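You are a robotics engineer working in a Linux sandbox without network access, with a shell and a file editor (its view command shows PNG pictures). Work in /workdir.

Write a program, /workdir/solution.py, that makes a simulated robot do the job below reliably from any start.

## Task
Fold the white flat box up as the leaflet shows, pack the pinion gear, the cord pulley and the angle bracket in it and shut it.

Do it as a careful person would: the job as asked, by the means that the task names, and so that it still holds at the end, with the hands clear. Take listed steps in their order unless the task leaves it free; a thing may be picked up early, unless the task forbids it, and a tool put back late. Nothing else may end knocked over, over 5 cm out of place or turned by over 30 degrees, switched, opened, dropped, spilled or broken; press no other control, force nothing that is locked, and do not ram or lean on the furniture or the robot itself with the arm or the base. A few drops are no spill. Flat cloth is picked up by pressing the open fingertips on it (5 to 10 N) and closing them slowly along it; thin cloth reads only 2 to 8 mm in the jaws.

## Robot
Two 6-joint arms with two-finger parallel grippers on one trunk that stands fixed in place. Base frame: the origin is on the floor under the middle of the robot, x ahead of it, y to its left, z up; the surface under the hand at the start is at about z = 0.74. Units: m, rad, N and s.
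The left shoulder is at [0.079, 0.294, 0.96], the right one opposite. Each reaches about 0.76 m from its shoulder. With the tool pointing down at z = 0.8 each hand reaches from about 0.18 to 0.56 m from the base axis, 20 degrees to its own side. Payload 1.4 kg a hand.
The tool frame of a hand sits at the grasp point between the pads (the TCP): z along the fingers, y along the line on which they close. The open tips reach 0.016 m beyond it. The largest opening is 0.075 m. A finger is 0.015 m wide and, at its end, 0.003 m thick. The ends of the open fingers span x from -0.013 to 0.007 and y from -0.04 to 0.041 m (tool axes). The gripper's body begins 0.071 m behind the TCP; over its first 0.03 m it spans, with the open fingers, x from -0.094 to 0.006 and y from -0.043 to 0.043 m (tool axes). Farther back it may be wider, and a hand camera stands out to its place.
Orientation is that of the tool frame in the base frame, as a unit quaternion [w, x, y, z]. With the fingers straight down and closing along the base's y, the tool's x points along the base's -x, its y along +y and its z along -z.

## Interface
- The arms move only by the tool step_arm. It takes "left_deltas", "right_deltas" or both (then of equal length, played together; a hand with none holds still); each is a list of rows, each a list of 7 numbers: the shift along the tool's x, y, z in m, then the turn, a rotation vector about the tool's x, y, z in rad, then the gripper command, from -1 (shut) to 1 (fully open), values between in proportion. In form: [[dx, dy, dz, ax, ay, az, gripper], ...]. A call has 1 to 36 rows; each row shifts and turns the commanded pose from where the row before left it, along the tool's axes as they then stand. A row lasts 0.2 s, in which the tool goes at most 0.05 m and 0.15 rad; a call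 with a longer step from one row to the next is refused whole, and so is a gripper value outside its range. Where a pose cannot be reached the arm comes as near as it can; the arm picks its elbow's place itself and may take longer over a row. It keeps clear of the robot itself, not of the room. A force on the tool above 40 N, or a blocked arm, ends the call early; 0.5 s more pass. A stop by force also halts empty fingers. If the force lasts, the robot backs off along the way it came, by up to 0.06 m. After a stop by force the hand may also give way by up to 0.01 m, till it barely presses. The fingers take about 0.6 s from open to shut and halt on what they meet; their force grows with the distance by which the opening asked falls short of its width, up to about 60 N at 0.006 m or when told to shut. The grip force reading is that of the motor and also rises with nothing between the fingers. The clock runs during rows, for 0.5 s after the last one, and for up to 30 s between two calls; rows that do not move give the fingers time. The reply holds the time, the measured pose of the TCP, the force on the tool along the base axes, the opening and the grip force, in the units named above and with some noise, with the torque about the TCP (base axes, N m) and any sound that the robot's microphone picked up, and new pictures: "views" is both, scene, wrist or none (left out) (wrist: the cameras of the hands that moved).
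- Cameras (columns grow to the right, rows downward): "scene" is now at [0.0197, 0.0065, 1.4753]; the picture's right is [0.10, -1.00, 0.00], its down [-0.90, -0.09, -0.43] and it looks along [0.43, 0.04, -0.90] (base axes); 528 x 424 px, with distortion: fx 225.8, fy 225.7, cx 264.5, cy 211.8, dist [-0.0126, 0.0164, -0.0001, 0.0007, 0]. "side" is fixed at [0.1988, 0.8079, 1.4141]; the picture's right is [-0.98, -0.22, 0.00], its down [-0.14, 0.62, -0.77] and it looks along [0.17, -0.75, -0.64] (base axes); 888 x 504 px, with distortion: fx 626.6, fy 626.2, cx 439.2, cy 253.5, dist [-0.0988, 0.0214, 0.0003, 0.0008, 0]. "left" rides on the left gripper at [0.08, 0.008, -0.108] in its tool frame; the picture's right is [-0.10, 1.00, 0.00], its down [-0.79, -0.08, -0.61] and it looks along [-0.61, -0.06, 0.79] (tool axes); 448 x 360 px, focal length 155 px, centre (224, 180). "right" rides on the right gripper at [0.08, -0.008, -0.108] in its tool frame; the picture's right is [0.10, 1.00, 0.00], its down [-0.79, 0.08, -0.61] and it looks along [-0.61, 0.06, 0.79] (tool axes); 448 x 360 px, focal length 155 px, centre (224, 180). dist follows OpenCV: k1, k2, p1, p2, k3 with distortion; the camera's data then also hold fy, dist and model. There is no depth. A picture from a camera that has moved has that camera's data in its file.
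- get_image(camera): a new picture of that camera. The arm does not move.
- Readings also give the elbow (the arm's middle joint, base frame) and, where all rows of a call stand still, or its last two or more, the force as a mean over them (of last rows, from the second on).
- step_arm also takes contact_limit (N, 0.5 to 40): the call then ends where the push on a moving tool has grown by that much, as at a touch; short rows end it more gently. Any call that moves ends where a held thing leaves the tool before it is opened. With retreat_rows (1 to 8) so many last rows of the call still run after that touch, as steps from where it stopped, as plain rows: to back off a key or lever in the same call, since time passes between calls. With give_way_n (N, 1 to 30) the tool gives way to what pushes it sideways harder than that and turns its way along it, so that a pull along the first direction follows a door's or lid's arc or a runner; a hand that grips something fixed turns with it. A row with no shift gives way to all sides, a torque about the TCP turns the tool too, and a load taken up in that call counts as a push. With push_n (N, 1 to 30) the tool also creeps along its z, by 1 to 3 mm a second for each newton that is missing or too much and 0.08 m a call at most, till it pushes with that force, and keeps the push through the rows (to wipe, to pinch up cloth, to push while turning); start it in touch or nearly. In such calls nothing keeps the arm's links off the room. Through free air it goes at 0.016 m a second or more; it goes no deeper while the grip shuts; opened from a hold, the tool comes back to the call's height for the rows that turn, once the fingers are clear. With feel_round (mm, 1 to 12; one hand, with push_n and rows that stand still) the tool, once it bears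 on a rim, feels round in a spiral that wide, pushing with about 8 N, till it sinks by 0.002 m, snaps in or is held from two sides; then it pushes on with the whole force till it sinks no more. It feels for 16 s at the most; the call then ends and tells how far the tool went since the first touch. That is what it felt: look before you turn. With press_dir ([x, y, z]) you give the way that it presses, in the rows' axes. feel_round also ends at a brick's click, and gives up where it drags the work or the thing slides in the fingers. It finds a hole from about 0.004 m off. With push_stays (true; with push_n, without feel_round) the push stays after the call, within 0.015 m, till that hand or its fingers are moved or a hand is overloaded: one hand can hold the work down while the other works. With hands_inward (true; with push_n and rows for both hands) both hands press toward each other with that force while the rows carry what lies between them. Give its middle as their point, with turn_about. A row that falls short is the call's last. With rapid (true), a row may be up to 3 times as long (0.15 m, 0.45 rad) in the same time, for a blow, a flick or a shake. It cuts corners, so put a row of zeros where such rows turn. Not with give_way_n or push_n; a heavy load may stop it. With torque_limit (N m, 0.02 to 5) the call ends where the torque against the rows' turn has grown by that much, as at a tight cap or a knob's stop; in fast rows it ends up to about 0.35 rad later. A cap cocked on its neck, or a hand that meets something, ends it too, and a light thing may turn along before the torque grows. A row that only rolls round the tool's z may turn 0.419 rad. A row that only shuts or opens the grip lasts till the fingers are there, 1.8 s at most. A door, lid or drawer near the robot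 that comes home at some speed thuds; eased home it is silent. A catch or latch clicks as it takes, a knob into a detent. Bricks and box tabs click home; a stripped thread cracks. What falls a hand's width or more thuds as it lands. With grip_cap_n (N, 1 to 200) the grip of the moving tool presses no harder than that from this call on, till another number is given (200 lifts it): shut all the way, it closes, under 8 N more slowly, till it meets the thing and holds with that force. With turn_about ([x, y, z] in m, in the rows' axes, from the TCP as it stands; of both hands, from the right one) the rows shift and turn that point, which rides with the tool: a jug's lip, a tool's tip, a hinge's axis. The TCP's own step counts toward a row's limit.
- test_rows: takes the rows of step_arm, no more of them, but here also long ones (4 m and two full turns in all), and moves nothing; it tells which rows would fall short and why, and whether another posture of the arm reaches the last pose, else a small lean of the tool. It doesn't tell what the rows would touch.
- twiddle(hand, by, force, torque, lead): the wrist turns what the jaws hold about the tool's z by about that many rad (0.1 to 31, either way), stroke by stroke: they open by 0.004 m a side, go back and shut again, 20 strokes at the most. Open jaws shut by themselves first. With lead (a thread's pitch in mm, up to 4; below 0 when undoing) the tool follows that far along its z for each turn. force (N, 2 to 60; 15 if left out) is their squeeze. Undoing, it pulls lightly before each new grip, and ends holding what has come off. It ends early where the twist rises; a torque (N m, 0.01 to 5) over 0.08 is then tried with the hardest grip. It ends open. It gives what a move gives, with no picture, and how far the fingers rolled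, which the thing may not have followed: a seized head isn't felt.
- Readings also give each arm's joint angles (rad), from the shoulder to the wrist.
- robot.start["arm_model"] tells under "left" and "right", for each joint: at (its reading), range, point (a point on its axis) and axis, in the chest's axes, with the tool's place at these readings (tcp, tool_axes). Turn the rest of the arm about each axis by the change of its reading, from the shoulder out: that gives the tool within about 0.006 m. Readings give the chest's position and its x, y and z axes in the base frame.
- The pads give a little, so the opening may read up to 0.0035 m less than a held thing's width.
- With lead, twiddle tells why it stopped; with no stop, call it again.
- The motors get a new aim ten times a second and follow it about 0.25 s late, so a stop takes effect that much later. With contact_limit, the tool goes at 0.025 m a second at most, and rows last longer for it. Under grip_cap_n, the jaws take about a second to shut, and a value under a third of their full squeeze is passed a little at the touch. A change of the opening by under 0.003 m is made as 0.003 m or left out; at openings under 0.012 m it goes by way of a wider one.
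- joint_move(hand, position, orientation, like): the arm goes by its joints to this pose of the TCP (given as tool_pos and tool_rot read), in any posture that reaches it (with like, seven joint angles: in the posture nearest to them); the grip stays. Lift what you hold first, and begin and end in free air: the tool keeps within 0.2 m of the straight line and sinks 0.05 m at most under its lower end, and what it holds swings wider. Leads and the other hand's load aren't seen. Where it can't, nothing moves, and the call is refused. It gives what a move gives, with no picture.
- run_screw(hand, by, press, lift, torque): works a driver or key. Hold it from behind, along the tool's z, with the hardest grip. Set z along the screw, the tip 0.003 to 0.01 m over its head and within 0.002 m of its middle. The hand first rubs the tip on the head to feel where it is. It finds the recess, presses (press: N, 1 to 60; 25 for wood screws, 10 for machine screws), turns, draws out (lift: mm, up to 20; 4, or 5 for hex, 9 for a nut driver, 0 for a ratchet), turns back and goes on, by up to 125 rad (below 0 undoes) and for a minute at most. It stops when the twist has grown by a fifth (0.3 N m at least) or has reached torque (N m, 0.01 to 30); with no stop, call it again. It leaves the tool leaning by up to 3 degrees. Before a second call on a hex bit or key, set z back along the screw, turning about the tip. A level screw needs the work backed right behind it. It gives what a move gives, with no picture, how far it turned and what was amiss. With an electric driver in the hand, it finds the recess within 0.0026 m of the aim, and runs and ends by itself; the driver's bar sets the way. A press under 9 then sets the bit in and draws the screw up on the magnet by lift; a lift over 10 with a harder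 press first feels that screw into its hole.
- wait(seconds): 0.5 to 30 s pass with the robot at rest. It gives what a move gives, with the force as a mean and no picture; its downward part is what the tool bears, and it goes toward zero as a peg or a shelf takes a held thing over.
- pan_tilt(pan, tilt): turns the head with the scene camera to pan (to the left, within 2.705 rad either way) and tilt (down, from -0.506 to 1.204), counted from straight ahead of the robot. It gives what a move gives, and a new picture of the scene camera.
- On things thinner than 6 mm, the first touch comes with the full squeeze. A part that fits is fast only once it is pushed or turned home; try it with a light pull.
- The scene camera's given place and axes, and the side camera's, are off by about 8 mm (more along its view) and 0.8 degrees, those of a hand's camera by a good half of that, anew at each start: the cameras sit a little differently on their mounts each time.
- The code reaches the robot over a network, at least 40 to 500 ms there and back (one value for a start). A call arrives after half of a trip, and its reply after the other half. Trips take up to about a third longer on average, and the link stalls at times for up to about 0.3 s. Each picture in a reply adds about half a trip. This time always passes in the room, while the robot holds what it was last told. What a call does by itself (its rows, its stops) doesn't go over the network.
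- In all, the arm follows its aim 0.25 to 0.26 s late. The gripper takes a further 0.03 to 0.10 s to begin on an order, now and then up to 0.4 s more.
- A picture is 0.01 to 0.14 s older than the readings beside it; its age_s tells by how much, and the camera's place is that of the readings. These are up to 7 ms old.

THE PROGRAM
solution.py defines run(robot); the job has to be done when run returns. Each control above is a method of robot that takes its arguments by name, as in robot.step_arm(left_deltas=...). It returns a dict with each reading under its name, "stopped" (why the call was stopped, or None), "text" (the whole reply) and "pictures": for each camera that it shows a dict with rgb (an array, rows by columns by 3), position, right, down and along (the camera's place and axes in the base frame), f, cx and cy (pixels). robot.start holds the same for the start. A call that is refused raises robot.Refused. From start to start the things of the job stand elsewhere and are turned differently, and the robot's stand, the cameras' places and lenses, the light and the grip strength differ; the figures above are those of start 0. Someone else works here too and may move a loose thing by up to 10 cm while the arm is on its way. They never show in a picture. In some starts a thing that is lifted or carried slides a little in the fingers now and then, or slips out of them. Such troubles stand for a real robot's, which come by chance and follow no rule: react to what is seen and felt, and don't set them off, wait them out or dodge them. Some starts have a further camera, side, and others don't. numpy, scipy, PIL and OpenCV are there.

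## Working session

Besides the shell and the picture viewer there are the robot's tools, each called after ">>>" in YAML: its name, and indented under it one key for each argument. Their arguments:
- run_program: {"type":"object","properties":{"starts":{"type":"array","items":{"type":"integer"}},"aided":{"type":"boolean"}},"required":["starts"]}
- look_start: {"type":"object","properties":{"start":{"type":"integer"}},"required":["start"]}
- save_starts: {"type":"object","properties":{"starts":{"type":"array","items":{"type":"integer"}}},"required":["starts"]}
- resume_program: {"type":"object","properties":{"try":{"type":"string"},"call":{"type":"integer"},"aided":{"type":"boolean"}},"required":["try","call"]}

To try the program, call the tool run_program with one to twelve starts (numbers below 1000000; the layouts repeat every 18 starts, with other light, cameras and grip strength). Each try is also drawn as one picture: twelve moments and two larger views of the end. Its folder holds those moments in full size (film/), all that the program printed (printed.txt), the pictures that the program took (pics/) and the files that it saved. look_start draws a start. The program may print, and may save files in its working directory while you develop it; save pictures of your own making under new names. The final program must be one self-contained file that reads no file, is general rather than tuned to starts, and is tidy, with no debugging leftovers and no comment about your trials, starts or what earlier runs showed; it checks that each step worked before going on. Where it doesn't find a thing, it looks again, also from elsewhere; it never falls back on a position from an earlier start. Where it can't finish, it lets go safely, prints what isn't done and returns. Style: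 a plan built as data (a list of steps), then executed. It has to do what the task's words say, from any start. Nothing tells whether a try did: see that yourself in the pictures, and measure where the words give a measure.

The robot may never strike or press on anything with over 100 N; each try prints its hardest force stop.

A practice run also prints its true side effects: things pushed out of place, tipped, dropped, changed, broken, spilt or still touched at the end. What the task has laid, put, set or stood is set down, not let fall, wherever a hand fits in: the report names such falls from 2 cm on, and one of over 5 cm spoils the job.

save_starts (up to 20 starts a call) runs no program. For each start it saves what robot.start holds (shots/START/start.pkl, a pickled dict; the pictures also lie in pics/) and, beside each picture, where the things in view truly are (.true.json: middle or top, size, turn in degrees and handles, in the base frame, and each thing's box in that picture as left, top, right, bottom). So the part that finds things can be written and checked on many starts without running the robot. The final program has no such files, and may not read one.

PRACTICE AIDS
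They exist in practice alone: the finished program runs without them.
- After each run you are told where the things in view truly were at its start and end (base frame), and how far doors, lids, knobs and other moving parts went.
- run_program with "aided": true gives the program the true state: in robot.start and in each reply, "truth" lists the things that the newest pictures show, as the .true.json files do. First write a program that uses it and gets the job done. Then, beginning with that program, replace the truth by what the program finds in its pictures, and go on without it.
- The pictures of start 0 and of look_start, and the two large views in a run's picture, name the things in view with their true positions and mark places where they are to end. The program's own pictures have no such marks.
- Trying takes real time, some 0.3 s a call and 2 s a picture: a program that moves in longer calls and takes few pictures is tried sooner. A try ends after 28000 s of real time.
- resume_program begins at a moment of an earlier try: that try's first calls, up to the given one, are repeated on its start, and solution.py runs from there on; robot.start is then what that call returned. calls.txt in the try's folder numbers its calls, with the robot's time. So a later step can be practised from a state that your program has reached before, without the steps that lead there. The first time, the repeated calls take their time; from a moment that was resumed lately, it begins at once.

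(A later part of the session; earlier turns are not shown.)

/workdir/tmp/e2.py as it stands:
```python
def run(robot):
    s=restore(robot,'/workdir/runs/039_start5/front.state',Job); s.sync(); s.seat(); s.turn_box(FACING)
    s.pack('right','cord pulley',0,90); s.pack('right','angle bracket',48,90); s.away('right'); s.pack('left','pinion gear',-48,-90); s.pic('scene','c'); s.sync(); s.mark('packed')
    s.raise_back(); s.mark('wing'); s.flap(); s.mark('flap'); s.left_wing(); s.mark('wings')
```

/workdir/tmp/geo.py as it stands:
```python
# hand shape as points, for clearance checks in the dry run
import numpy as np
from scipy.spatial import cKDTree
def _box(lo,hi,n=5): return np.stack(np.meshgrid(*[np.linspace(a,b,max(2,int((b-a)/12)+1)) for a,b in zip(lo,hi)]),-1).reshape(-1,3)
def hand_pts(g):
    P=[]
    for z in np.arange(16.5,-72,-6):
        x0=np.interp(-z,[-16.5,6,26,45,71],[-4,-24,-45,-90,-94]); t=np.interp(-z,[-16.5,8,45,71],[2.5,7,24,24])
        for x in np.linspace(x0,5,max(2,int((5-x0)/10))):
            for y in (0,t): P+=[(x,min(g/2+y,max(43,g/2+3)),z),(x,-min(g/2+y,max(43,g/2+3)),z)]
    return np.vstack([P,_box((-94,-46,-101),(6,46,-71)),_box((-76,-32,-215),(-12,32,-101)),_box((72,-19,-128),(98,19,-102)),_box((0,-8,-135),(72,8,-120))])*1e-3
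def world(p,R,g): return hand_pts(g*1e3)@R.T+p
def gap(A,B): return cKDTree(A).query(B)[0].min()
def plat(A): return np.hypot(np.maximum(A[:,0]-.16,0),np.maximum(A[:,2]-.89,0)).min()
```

```bash
cd /workdir; ls; wc -l dev/*.py tmp/e2.py tmp/fake.py tmp/geo.py
```

```text
dev
mk.sh
pics
runs
shots
solution.py
start0
tmp
  145 dev/arm.py
   48 dev/base.py
  164 dev/core.py
   45 dev/flat.py
   22 dev/model.py
   52 dev/mot.py
   16 dev/sheet.py
  230 dev/skills.py
   20 dev/vis.py
    4 tmp/e2.py
   51 tmp/fake.py
   14 tmp/geo.py
  811 total
```

```bash
cd /workdir; cat dev/base.py dev/core.py dev/model.py
```

```text
import numpy as np, cv2, pickle, time, os
from scipy.spatial.transform import Rotation as Rot
np.set_printoptions(precision=4,suppress=True,linewidth=200)
import math
def rv(v):
    x,y,z=map(float,v); t=math.sqrt(x*x+y*y+z*z)
    if t<1e-12: return np.eye(3)
    x,y,z,c,n=x/t,y/t,z/t,math.cos(t),math.sin(t); k=1-c
    return np.array([[c+x*x*k,x*y*k-z*n,x*z*k+y*n],[x*y*k+z*n,c+y*y*k,y*z*k-x*n],[x*z*k-y*n,y*z*k+x*n,c+z*z*k]])
def cross(a,b):
    a,b=np.asarray(a).T,np.asarray(b).T
    return np.array([a[1]*b[2]-a[2]*b[1],a[2]*b[0]-a[0]*b[2],a[0]*b[1]-a[1]*b[0]]).T
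def logR(R):
    w=np.array([R[2,1]-R[1,2],R[0,2]-R[2,0],R[1,0]-R[0,1]])/2; n=math.sqrt(w@w); c=(R[0,0]+R[1,1]+R[2,2]-1)/2
    return Rot.from_matrix(R).as_rotvec() if c<-.9 else w*(math.atan2(n,c)/n if n>1e-9 else 1)
def q2R(q): return Rot.from_quat([q[1],q[2],q[3],q[0]]).as_matrix()
def R2q(R):
    q=Rot.from_matrix(R).as_quat(); return [q[3],q[0],q[1],q[2]]
def Rz(d): return rv([0,0,np.radians(d)])
def Rx(d): return rv([np.radians(d),0,0])
def Ry(d): return rv([0,np.radians(d),0])
DOWN=np.diag([-1.,1,-1])
IDX=[0,1,3,4,5,6]
class Kin:
    def __init__(s,m,chest=(0,0,.96)):
        s.at=np.array(m['at'])[IDX]; s.rng=np.array(m['range'])[IDX]
        s.pt=np.array(m['point'])[IDX]+chest; s.ax=np.array(m['axis'])[IDX]; s.ax/=np.linalg.norm(s.ax,axis=1)[:,None]
        s.tcp=np.array(m['tcp'])+chest; s.R=Rot.from_matrix(np.array(m['tool_axes']).T).as_matrix()
    def fk(s,q,full=False):
        R=np.eye(3); t=np.zeros(3); P=[];A=[]
        for i in range(6):
            P.append(R@s.pt[i]+t); A.append(R@s.ax[i])
            Ri=rv(s.ax[i]*(q[i]-s.at[i])); t=t+R@(s.pt[i]-Ri@s.pt[i]); R=R@Ri
        p=R@s.tcp+t; Rt=R@s.R
        if full: return p,Rt,np.array(P),np.array(A)
        return p,Rt
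    def jac(s,q):
        p,R,P,A=s.fk(q,True); return np.vstack([cross(A,p-P).T,A.T])
    def ik(s,p,R,q0=None,lim=True):
        q=np.array(s.at if q0 is None else q0,float)
        for it in range(80):
            pp,RR,P,A=s.fk(q,True); e=np.r_[p-pp,.2*logR(R@RR.T)]
            if np.linalg.norm(e)<1e-5: break
            J=np.vstack([cross(A,pp-P).T,.2*A.T])
            dq=np.linalg.solve(J.T@J+1e-5*np.eye(6),J.T@e); dq*=min(1,.4/np.abs(dq).max())
            q=q+dq
            if lim: q=np.clip(q,s.rng[:,0],s.rng[:,1])
        return q,np.linalg.norm(e)
from scipy.optimize import least_squares
from dataclasses import dataclass, field, replace
H=('left','right'); SIGN={'left':-1,'right':1}; OTHER={'left':'right','right':'left'}
MOUNT={'left':(np.array([.08,.008,-.108]),rv([-0.4975,-0.548,1.6016])),'right':(np.array([.08,-.008,-.108]),rv([-0.5335,-0.4835,1.4152]))}
TIPS=np.array([[.005,-.0391,.0165],[.005,.0391,.0165]]); TIP=np.array([0,0,.0165]); UP=np.array([0,0,1.]); OPEN=.075
KP=np.array([80,80,80,10,10,10.]); FLEX=np.radians([0,.07,.1,.8,1.,0]); TABLE=.74; GIVE=.55*FLEX
class Trouble(Exception): pass
class Aim:
    """where a point of the tool (off, tool axes) is to be, with the tool's axes, the opening and the force to exert"""
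    def __init__(s,p,R,off=TIP,grip=None,force=(0,0,0),free=False):
        s.p,s.R,s.off,s.grip,s.force,s.free=np.array(p,float),R,np.array(off,float),grip,np.array(force,float),free
    def but(s,**k): return Aim(**{**s.__dict__,**k})
    def moved(s,d,**k): return s.but(p=s.p+d,**k)
    @property
    def tcp(s): return s.p-s.R@s.off
    def toward(s,o,t):
        p0=s.tcp+s.R@o.off if not np.allclose(s.off[[0,2]],o.off[[0,2]]) or s.off[1]*o.off[1]<=0 else None
        a=s if p0 is None else s.but(p=p0,off=o.off); mix=lambda x,y:x+(y-x)*t
        return Aim(mix(a.p,o.p),s.R@rv(logR(s.R.T@o.R)*t),mix(a.off,o.off),o.grip if o.grip<=0 else mix(s.grip,o.grip),mix(s.force,o.force))
class Arm:
    def __init__(s,h,model,r):
        s.h=h; s.kin=Kin(model); s.x=np.zeros(18); s.fr=np.c_[np.radians([.25,.95,.65,.55,.55,.45]),np.zeros(6)]
        s.P=np.array([np.diag([(.3*d)**2,(.4*d)**2]) for d in s.fr[:,0]]); s.read(r); s.reset(OPEN)
    def reset(s,grip):
        s.qc=s.q.copy(); s.qd=s.q.copy(); s.cmd=s.kin.fk(s.q); s.side=np.zeros(6); p,R=s.pose(s.q); s.aim=Aim(p+R@TIP,R,grip=grip)
    def read(s,r):
        q0=np.array(r[s.h+'_joint angles'])[IDX]; p=np.array(r[s.h+'_tool_pos']); J=s.kin.jac(q0)[:3]
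        s.q=q0+J.T@np.linalg.solve(J@J.T+.03*np.eye(3),p-s.kin.fk(q0)[0]); s.width=r[s.h+'_grip_width']; s.squeeze=r[s.h+'_grasp_force']
    def grav(s,q):
        p,R,P,A=s.kin.fk(q,True); C=np.array([.5*(P[1]+P[2]),.5*(P[2]+P[3]),.5*(P[3]+P[4]),P[5],p+R@[-.044,0,-.08]]); m=np.array([1.47,.98,.47,.4,.6])
        return np.array([A[j]@cross(m[max(j-1,0):]@(C[max(j-1,0):]-P[j]),[0,0,-9.81]) for j in range(6)])
    def slack(s,q,x=None,g=None):
        x=s.x if x is None else x
        return x[:6]+(FLEX+x[12:18])*(s.grav(q) if g is None else g)
    def pose(s,q): return s.kin.fk(q+s.slack(q))
    def load(s):
        e=s.qc-s.q-s.fr[:,1]; return KP*(e-np.clip(e,-s.fr[:,0],s.fr[:,0]))
    def true(s): return s.kin.fk(s.q+s.slack(s.q)-GIVE*s.load())
    def point(s,off=None):
        p,R=s.true(); return p+R@(s.aim.off if off is None else off)
    def touched(s,z):
        p=s.point(); J=s.kin.jac(s.q); j=(J[:3]+cross(J[3:].T,p-s.true()[0]).T)[2]; w=np.array([1,1,1,.3,.3,.3]); s.x[:6]+=w*j*(TABLE+z-p[2])/(w*j@j); print('   dz',round((TABLE+z-p[2])*1e3,1))
    def force(s):
        J=s.kin.jac(s.q); J=J[:3]+cross(J[3:].T,s.kin.fk(s.q)[1]@s.aim.off).T; w=1/(KP*s.fr[:,0])
        return np.linalg.lstsq(J.T*w[:,None],w*KP*(s.qc-s.q-s.fr[:,1]),rcond=None)[0]
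    def camera(s,q,x=None,g=None):
        x=s.x if x is None else x; p,R=s.kin.fk(q+s.slack(q,x,g)); m=MOUNT[s.h]
        return p+R@(m[0]+x[6:9]),R@rv(x[9:12])@m[1]
    def solve(s,a,q0=None):
        if q0 is None:
            d=a.tcp-s.kin.pt[0]; q0=np.array([np.arctan2(d[1],d[0])*np.sign(s.kin.ax[0,2]),.6,1.3,1.,1.57,0])
            R=s.kin.fk(q0)[1]; q0[5]=np.clip(np.sign(s.kin.fk(q0,True)[3][5]@R[:,2])*logR(R.T@a.R)[2],-2,2)
        q,e=s.kin.ik(a.tcp,a.R,q0+s.slack(q0),lim=False); q=q-s.slack(q-s.x[:6])
        return q,(min((q-s.kin.rng[:,0]).min(),(s.kin.rng[:,1]-q).min()) if e<1e-3 else -1)
    def row(s,q,a):
        tau=s.kin.jac(q).T@np.r_[a.force,cross(a.R@a.off,a.force)]; q=q+GIVE*tau; grip=s.aim.grip if a.off[1]*s.aim.off[1]>0<a.grip<s.aim.grip else a.grip; s.aim=a
        s.side=np.clip(s.side+(q-s.qd)/np.radians(.08),-1,1); s.qd=q
        s.qc=q+s.side*s.fr[:,0]+s.fr[:,1]+tau/KP; p,R=s.kin.fk(s.qc); p0,R0=s.cmd
        d,t=R0.T@(p-p0),logR(R0.T@R); cut=min(1,.049/(np.linalg.norm(d)+1e-9),.147/(np.linalg.norm(t)+1e-9)); s.cmd=(p0+R0@d*cut,R0@rv(t*cut))
        return [*map(float,d*cut),*map(float,t*cut),float(np.clip(grip/.0375-1,-1,1))]
    def learn(s,q_before):
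        moved=s.q-q_before; far=np.linalg.norm(moved)
        for j in range(6):
            s.P[j]+=np.diag([.03,.1])*s.fr[j,0]**2*min(1,.15+far)
            h=np.array([s.side[j],1]); e=s.qd[j]-s.q[j]
            if abs(s.side[j])<.9 or (abs(moved[j])<.001 and e*s.side[j]<0): continue
            k=s.P[j]@h/(h@s.P[j]@h+(.15*s.fr[j,0])**2); s.fr[j]+=k*e; s.P[j]-=np.outer(k,h@s.P[j]); s.fr[j,0]=np.clip(s.fr[j,0],.002,.04)
class Rig:
    def __init__(s,robot):
        s.rb=robot; s.r=robot.start; s.arm={h:Arm(h,robot.start['arm_model'][h],s.r) for h in H}; s.n=0; s.T={}
    def note(s,r):
        s.n+=1
        for t in r.get('truth') or []: s.T[t['name'].replace('white flat box ','')]=dict(t,at=s.n)
    def plan(s,P,v,w):
        """the rows' aims and joint angles for lists of aims, one list a hand"""
        out={h:[] for h in P}; cur={h:(s.arm[h].aim,s.arm[h].qd) for h in P}
        for i in range(max(map(len,P.values()))):
            nxt={}; k=1
            for h in P:
                A=s.arm[h]; a,q=cur[h]; b=P[h][i] if i<len(P[h]) and P[h][i] else a.but(free=False); b=b.but(grip=a.grip) if b.grip is None else b; qb=None
                if b.free:
                    qb,m=A.solve(b)
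                    if m<.04: raise Trouble(f'{h} hand cannot reach {b.p} {qb} {m}')
                    F=[A.kin.fk(q+(qb-q)*t) for t in np.linspace(0,1,7)]
                    k=max(k,*(6*max(np.linalg.norm(f[0]-g[0])/.04,np.linalg.norm(logR(f[1].T@g[1]))/.125) for f,g in zip(F,F[1:])))
                else:
                    d,f=np.linalg.norm(b.tcp-a.tcp),np.linalg.norm((b.force-a.force)*[1,1,.4]); t=np.linalg.norm(logR(a.R.T@b.R))
                    k=max(k,d/v,t/w,f/1.5,(d+.005*f)/.04,(t+.02*f)/.135,abs(b.grip-a.grip)/.004*(a.off[1]*b.off[1]>0<b.grip<a.grip))
                nxt[h]=(b,qb)
            k=int(np.ceil(k-1e-6))
            for h in P:
                A=s.arm[h]; a,q=q0=cur[h]; b,qb=nxt[h]
                for t in np.arange(1,k+1)/k:
                    c=a.toward(b,t)
                    if b.free: q=q0[1]+(qb-q0[1])*t
                    else:
                        q,m=A.solve(c,q)
                        if m<.04: raise Trouble(f'{h} hand cannot reach {c.p} {q} {m}')
                    out[h].append((q,c))
                cur[h]=(b,q)
        return out
    def move(s,v=.025,w=.075,hold=1,touch=False,cap=None,**P):
        P={h:a if isinstance(a,list) else [a] for h,a in P.items()}; seq=s.plan(P,v,w); N=len(next(iter(seq.values()))); size=36-hold
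        for i in range(0,N,size):
            kw={'grip_cap_n':cap} if cap else {}; before={h:s.arm[h].q for h in P}
            for h in P:
                kw[h+'_deltas']=[s.arm[h].row(*x) for x in seq[h][i:i+size]+seq[h][-1:]*(hold if i+size>=N else 0)]
            r=s.r=s.rb.step_arm(**kw); s.note(r)
            extra=[l for l in r['text'].split('\n') if not l.startswith(('clock','left_','right_','chest','head','left joints','right joints','truth','stops so'))]
            if extra: print('   !!',s.n,[e[:190] for e in extra])
            if 'out of reach' in r['text']: raise Trouble('short')
            for h in H: s.arm[h].read(r)
            s.clicks+=r['text'].count('click')
            if r['stopped'] or 'commanded pose is now' in r['text']:
                for A in s.arm.values(): A.reset(A.aim.grip)
                return False
            for h in P:
                if not touch and not s.arm[h].aim.force.any(): s.arm[h].learn(before[h])
        return True
    clicks=0
    def insist(s,**k):
        for i in range(6):
            if s.move(touch=True,**k): return
        raise Trouble('stops')
    def grip(s,h,g,cap=None):
        A=s.arm[h]; A.aim=A.aim.but(grip=g); row=[0.]*6+[g/.0375-1]
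        r=s.r=s.rb.step_arm(**{h+'_deltas':[row,row]},**({'grip_cap_n':cap} if cap else {})); s.note(r)
        for k in H: s.arm[k].read(r)
        return A.width
    def settle(s,*hs,tol=.001,n=3):
        for i in range(n):
            todo=[h for h in hs if np.linalg.norm(s.arm[h].point()-s.arm[h].aim.p)>tol]
            if not todo: break
            for h in todo:
                A=s.arm[h]; q,_=A.solve(A.aim,A.qd); e=q-A.q; big=abs(e)*np.maximum(np.linalg.norm(A.kin.jac(q)[:3],axis=0),.05)>tol/3
                A.side=np.where(big,np.sign(e),A.side); A.qd=q
            s.move(**{h:None for h in todo})
    def pic(s,cam,name=None):
        r=s.rb.get_image(camera=cam); s.note(r); c=r['pictures'][cam]
        if cam in H: A=s.arm[cam]; c=with_T(c,*A.camera(A.q)); c['q']=A.q; c['load']=A.load()
        if name: pickle.dump(dict(pic=c,cam=cam,T=s.T,n=s.n,arms={h:(*s.arm[h].true(),s.arm[h].width) for h in H}),open(f'{s.n:03d}_{name}.pkl','wb'))
        return c
    def mark(s,name):
        d={k:v for k,v in s.__dict__.items() if k not in ('rb','r')}; d['arm']={h:{**a.__dict__,'kin':a.kin.__dict__,'aim':a.aim.__dict__} for h,a in s.arm.items()}
        pickle.dump(d,open(name+'.state','wb')); print('MARK',name,'call',s.n,'clock',s.r['clock'])
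def restore(robot,fn,cls=None):
    cls=cls or Rig; b=cls.__new__(cls); b.__dict__=pickle.load(open(fn,'rb')); b.rb=robot; b.r=robot.start
    for h,d in b.arm.items():
        a=Arm.__new__(Arm); a.__dict__=d; k=Kin.__new__(Kin); k.__dict__=d['kin']; a.kin=k; a.aim=Aim(**d['aim']); b.arm[h]=a
    return b
def calibrate(A,obs):
    c0=obs[0][0]; m=MOUNT[A.h]; gs=proj(with_T(c0,*m),TIPS)
    T=[[find_tip(c['rgb'],g) for g in gs] for c,f in obs]; T=np.median([t for t in T if t[0] is not None and t[1] is not None],0)
    G=[A.grav(c['q']) for c,f in obs]; W=[np.linalg.inv(np.linalg.cholesky(np.linalg.inv(f['A'])*.25+np.diag([.0005]*3+[.002]*3)**2)) for c,f in obs]
    def res(x):
        r=[]
        for (c,f),g,w in zip(obs,G,W):
            p,R=A.camera(c['q'],x,g); r+=list(w@np.r_[p-f['p'],logR(R@f['R'].T)])
        r+=list(((proj(with_T(c0,m[0]+x[6:9],rv(x[9:12])@m[1]),TIPS)-T)/.25).ravel())
        return np.r_[r,x/np.r_[.015,.015,.015,.045,.045,.045,[.004]*3,[.01]*3,np.radians([.01,.04,.05,.3,.5,.01])]]
    o=least_squares(res,A.x,x_scale=.01,loss='soft_l1'); A.x=o.x; p,R=A.pose(A.qd); A.aim=A.aim.but(p=p+R@A.aim.off,R=R); return o.cost
def hand(face=0,lean=0,pitch=0):
    """tool axes in the box frame. face: turn of the flare from +v (ccw); lean: top toward the right as seen facing; pitch: top toward the flare"""
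    return Rz(face)@Ry(lean)@Rx(-pitch)@Rz(90)@DOWN
def _half(pts): return pts+[(-u,v) for u,v in pts[::-1]]
PANEL={'base':(None,(0,0),(0,0),_half([(86.5,-62.5),(86.5,62.5)])),
 'front wall':('base',(0,-62.5),(0,-1),_half([(87,-100),(87,-62.5)])),
 'wall top':('front wall',(0,-100),(0,-1),_half([(83.5,-106.5),(83.5,-100)])),
 'inner wall':('wall top',(0,-106.5),(0,-1),_half([(81,-140),(83.5,-106.5)])),
 'back wall':('base',(0,62.5),(0,1),_half([(87,62.5),(87,100)])),
 'lid':('back wall',(0,100),(0,1),_half([(83,100),(83,216)])),
 'lid flap':('lid',(0,216),(0,1),_half([(78,216),(66,244.5)]))}
for _h,_k in (('right',1),('left',-1)):
    _m=lambda pts,kv=1:[(_k*u,kv*v) for u,v in pts][::_k*kv]
    PANEL[_h+' side']=('base',(86.5*_k,0),(_k,0),_m([(86.5,-59.5),(124,-59.5),(124,59.5),(86.5,59.5)]))
    for _e,_n in ((1,'back'),(-1,'front')):
        PANEL[f'{_h} {_n} ear']=(_h+' side',(0,59.5*_e),(0,_e),_m([(90,59.5),(121.5,59.5),(121.5,86),(112,105),(90,105)],_e))
    PANEL[_h+' lid wing']=('lid',(82*_k,0),(_k,0),_m([(82,107),(95,113.5),(104.5,125.5),(111,139),(111,197.5),(82,208)]))
def panel(name,ang):
    """turn and shift that take a panel's points on the flat blank (mm, z=0 in the card's middle) to the box frame"""
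    parent,at,out,_=PANEL[name]
    if parent is None: return np.eye(3),np.array([0,0,1.4])
    R,t=panel(parent,ang); Q=rv(np.radians(ang.get(name,0))*np.array([out[1],-out[0],0])); at=np.array([*at,0.])
    return R@Q,t+R@(at-Q@at)
def axes(along,flare):
    z=np.array(along,float); z/=np.linalg.norm(z); x=-np.array(flare,float); x-=z*(x@z); x/=np.linalg.norm(x); return np.c_[x,cross(z,x),z]
```

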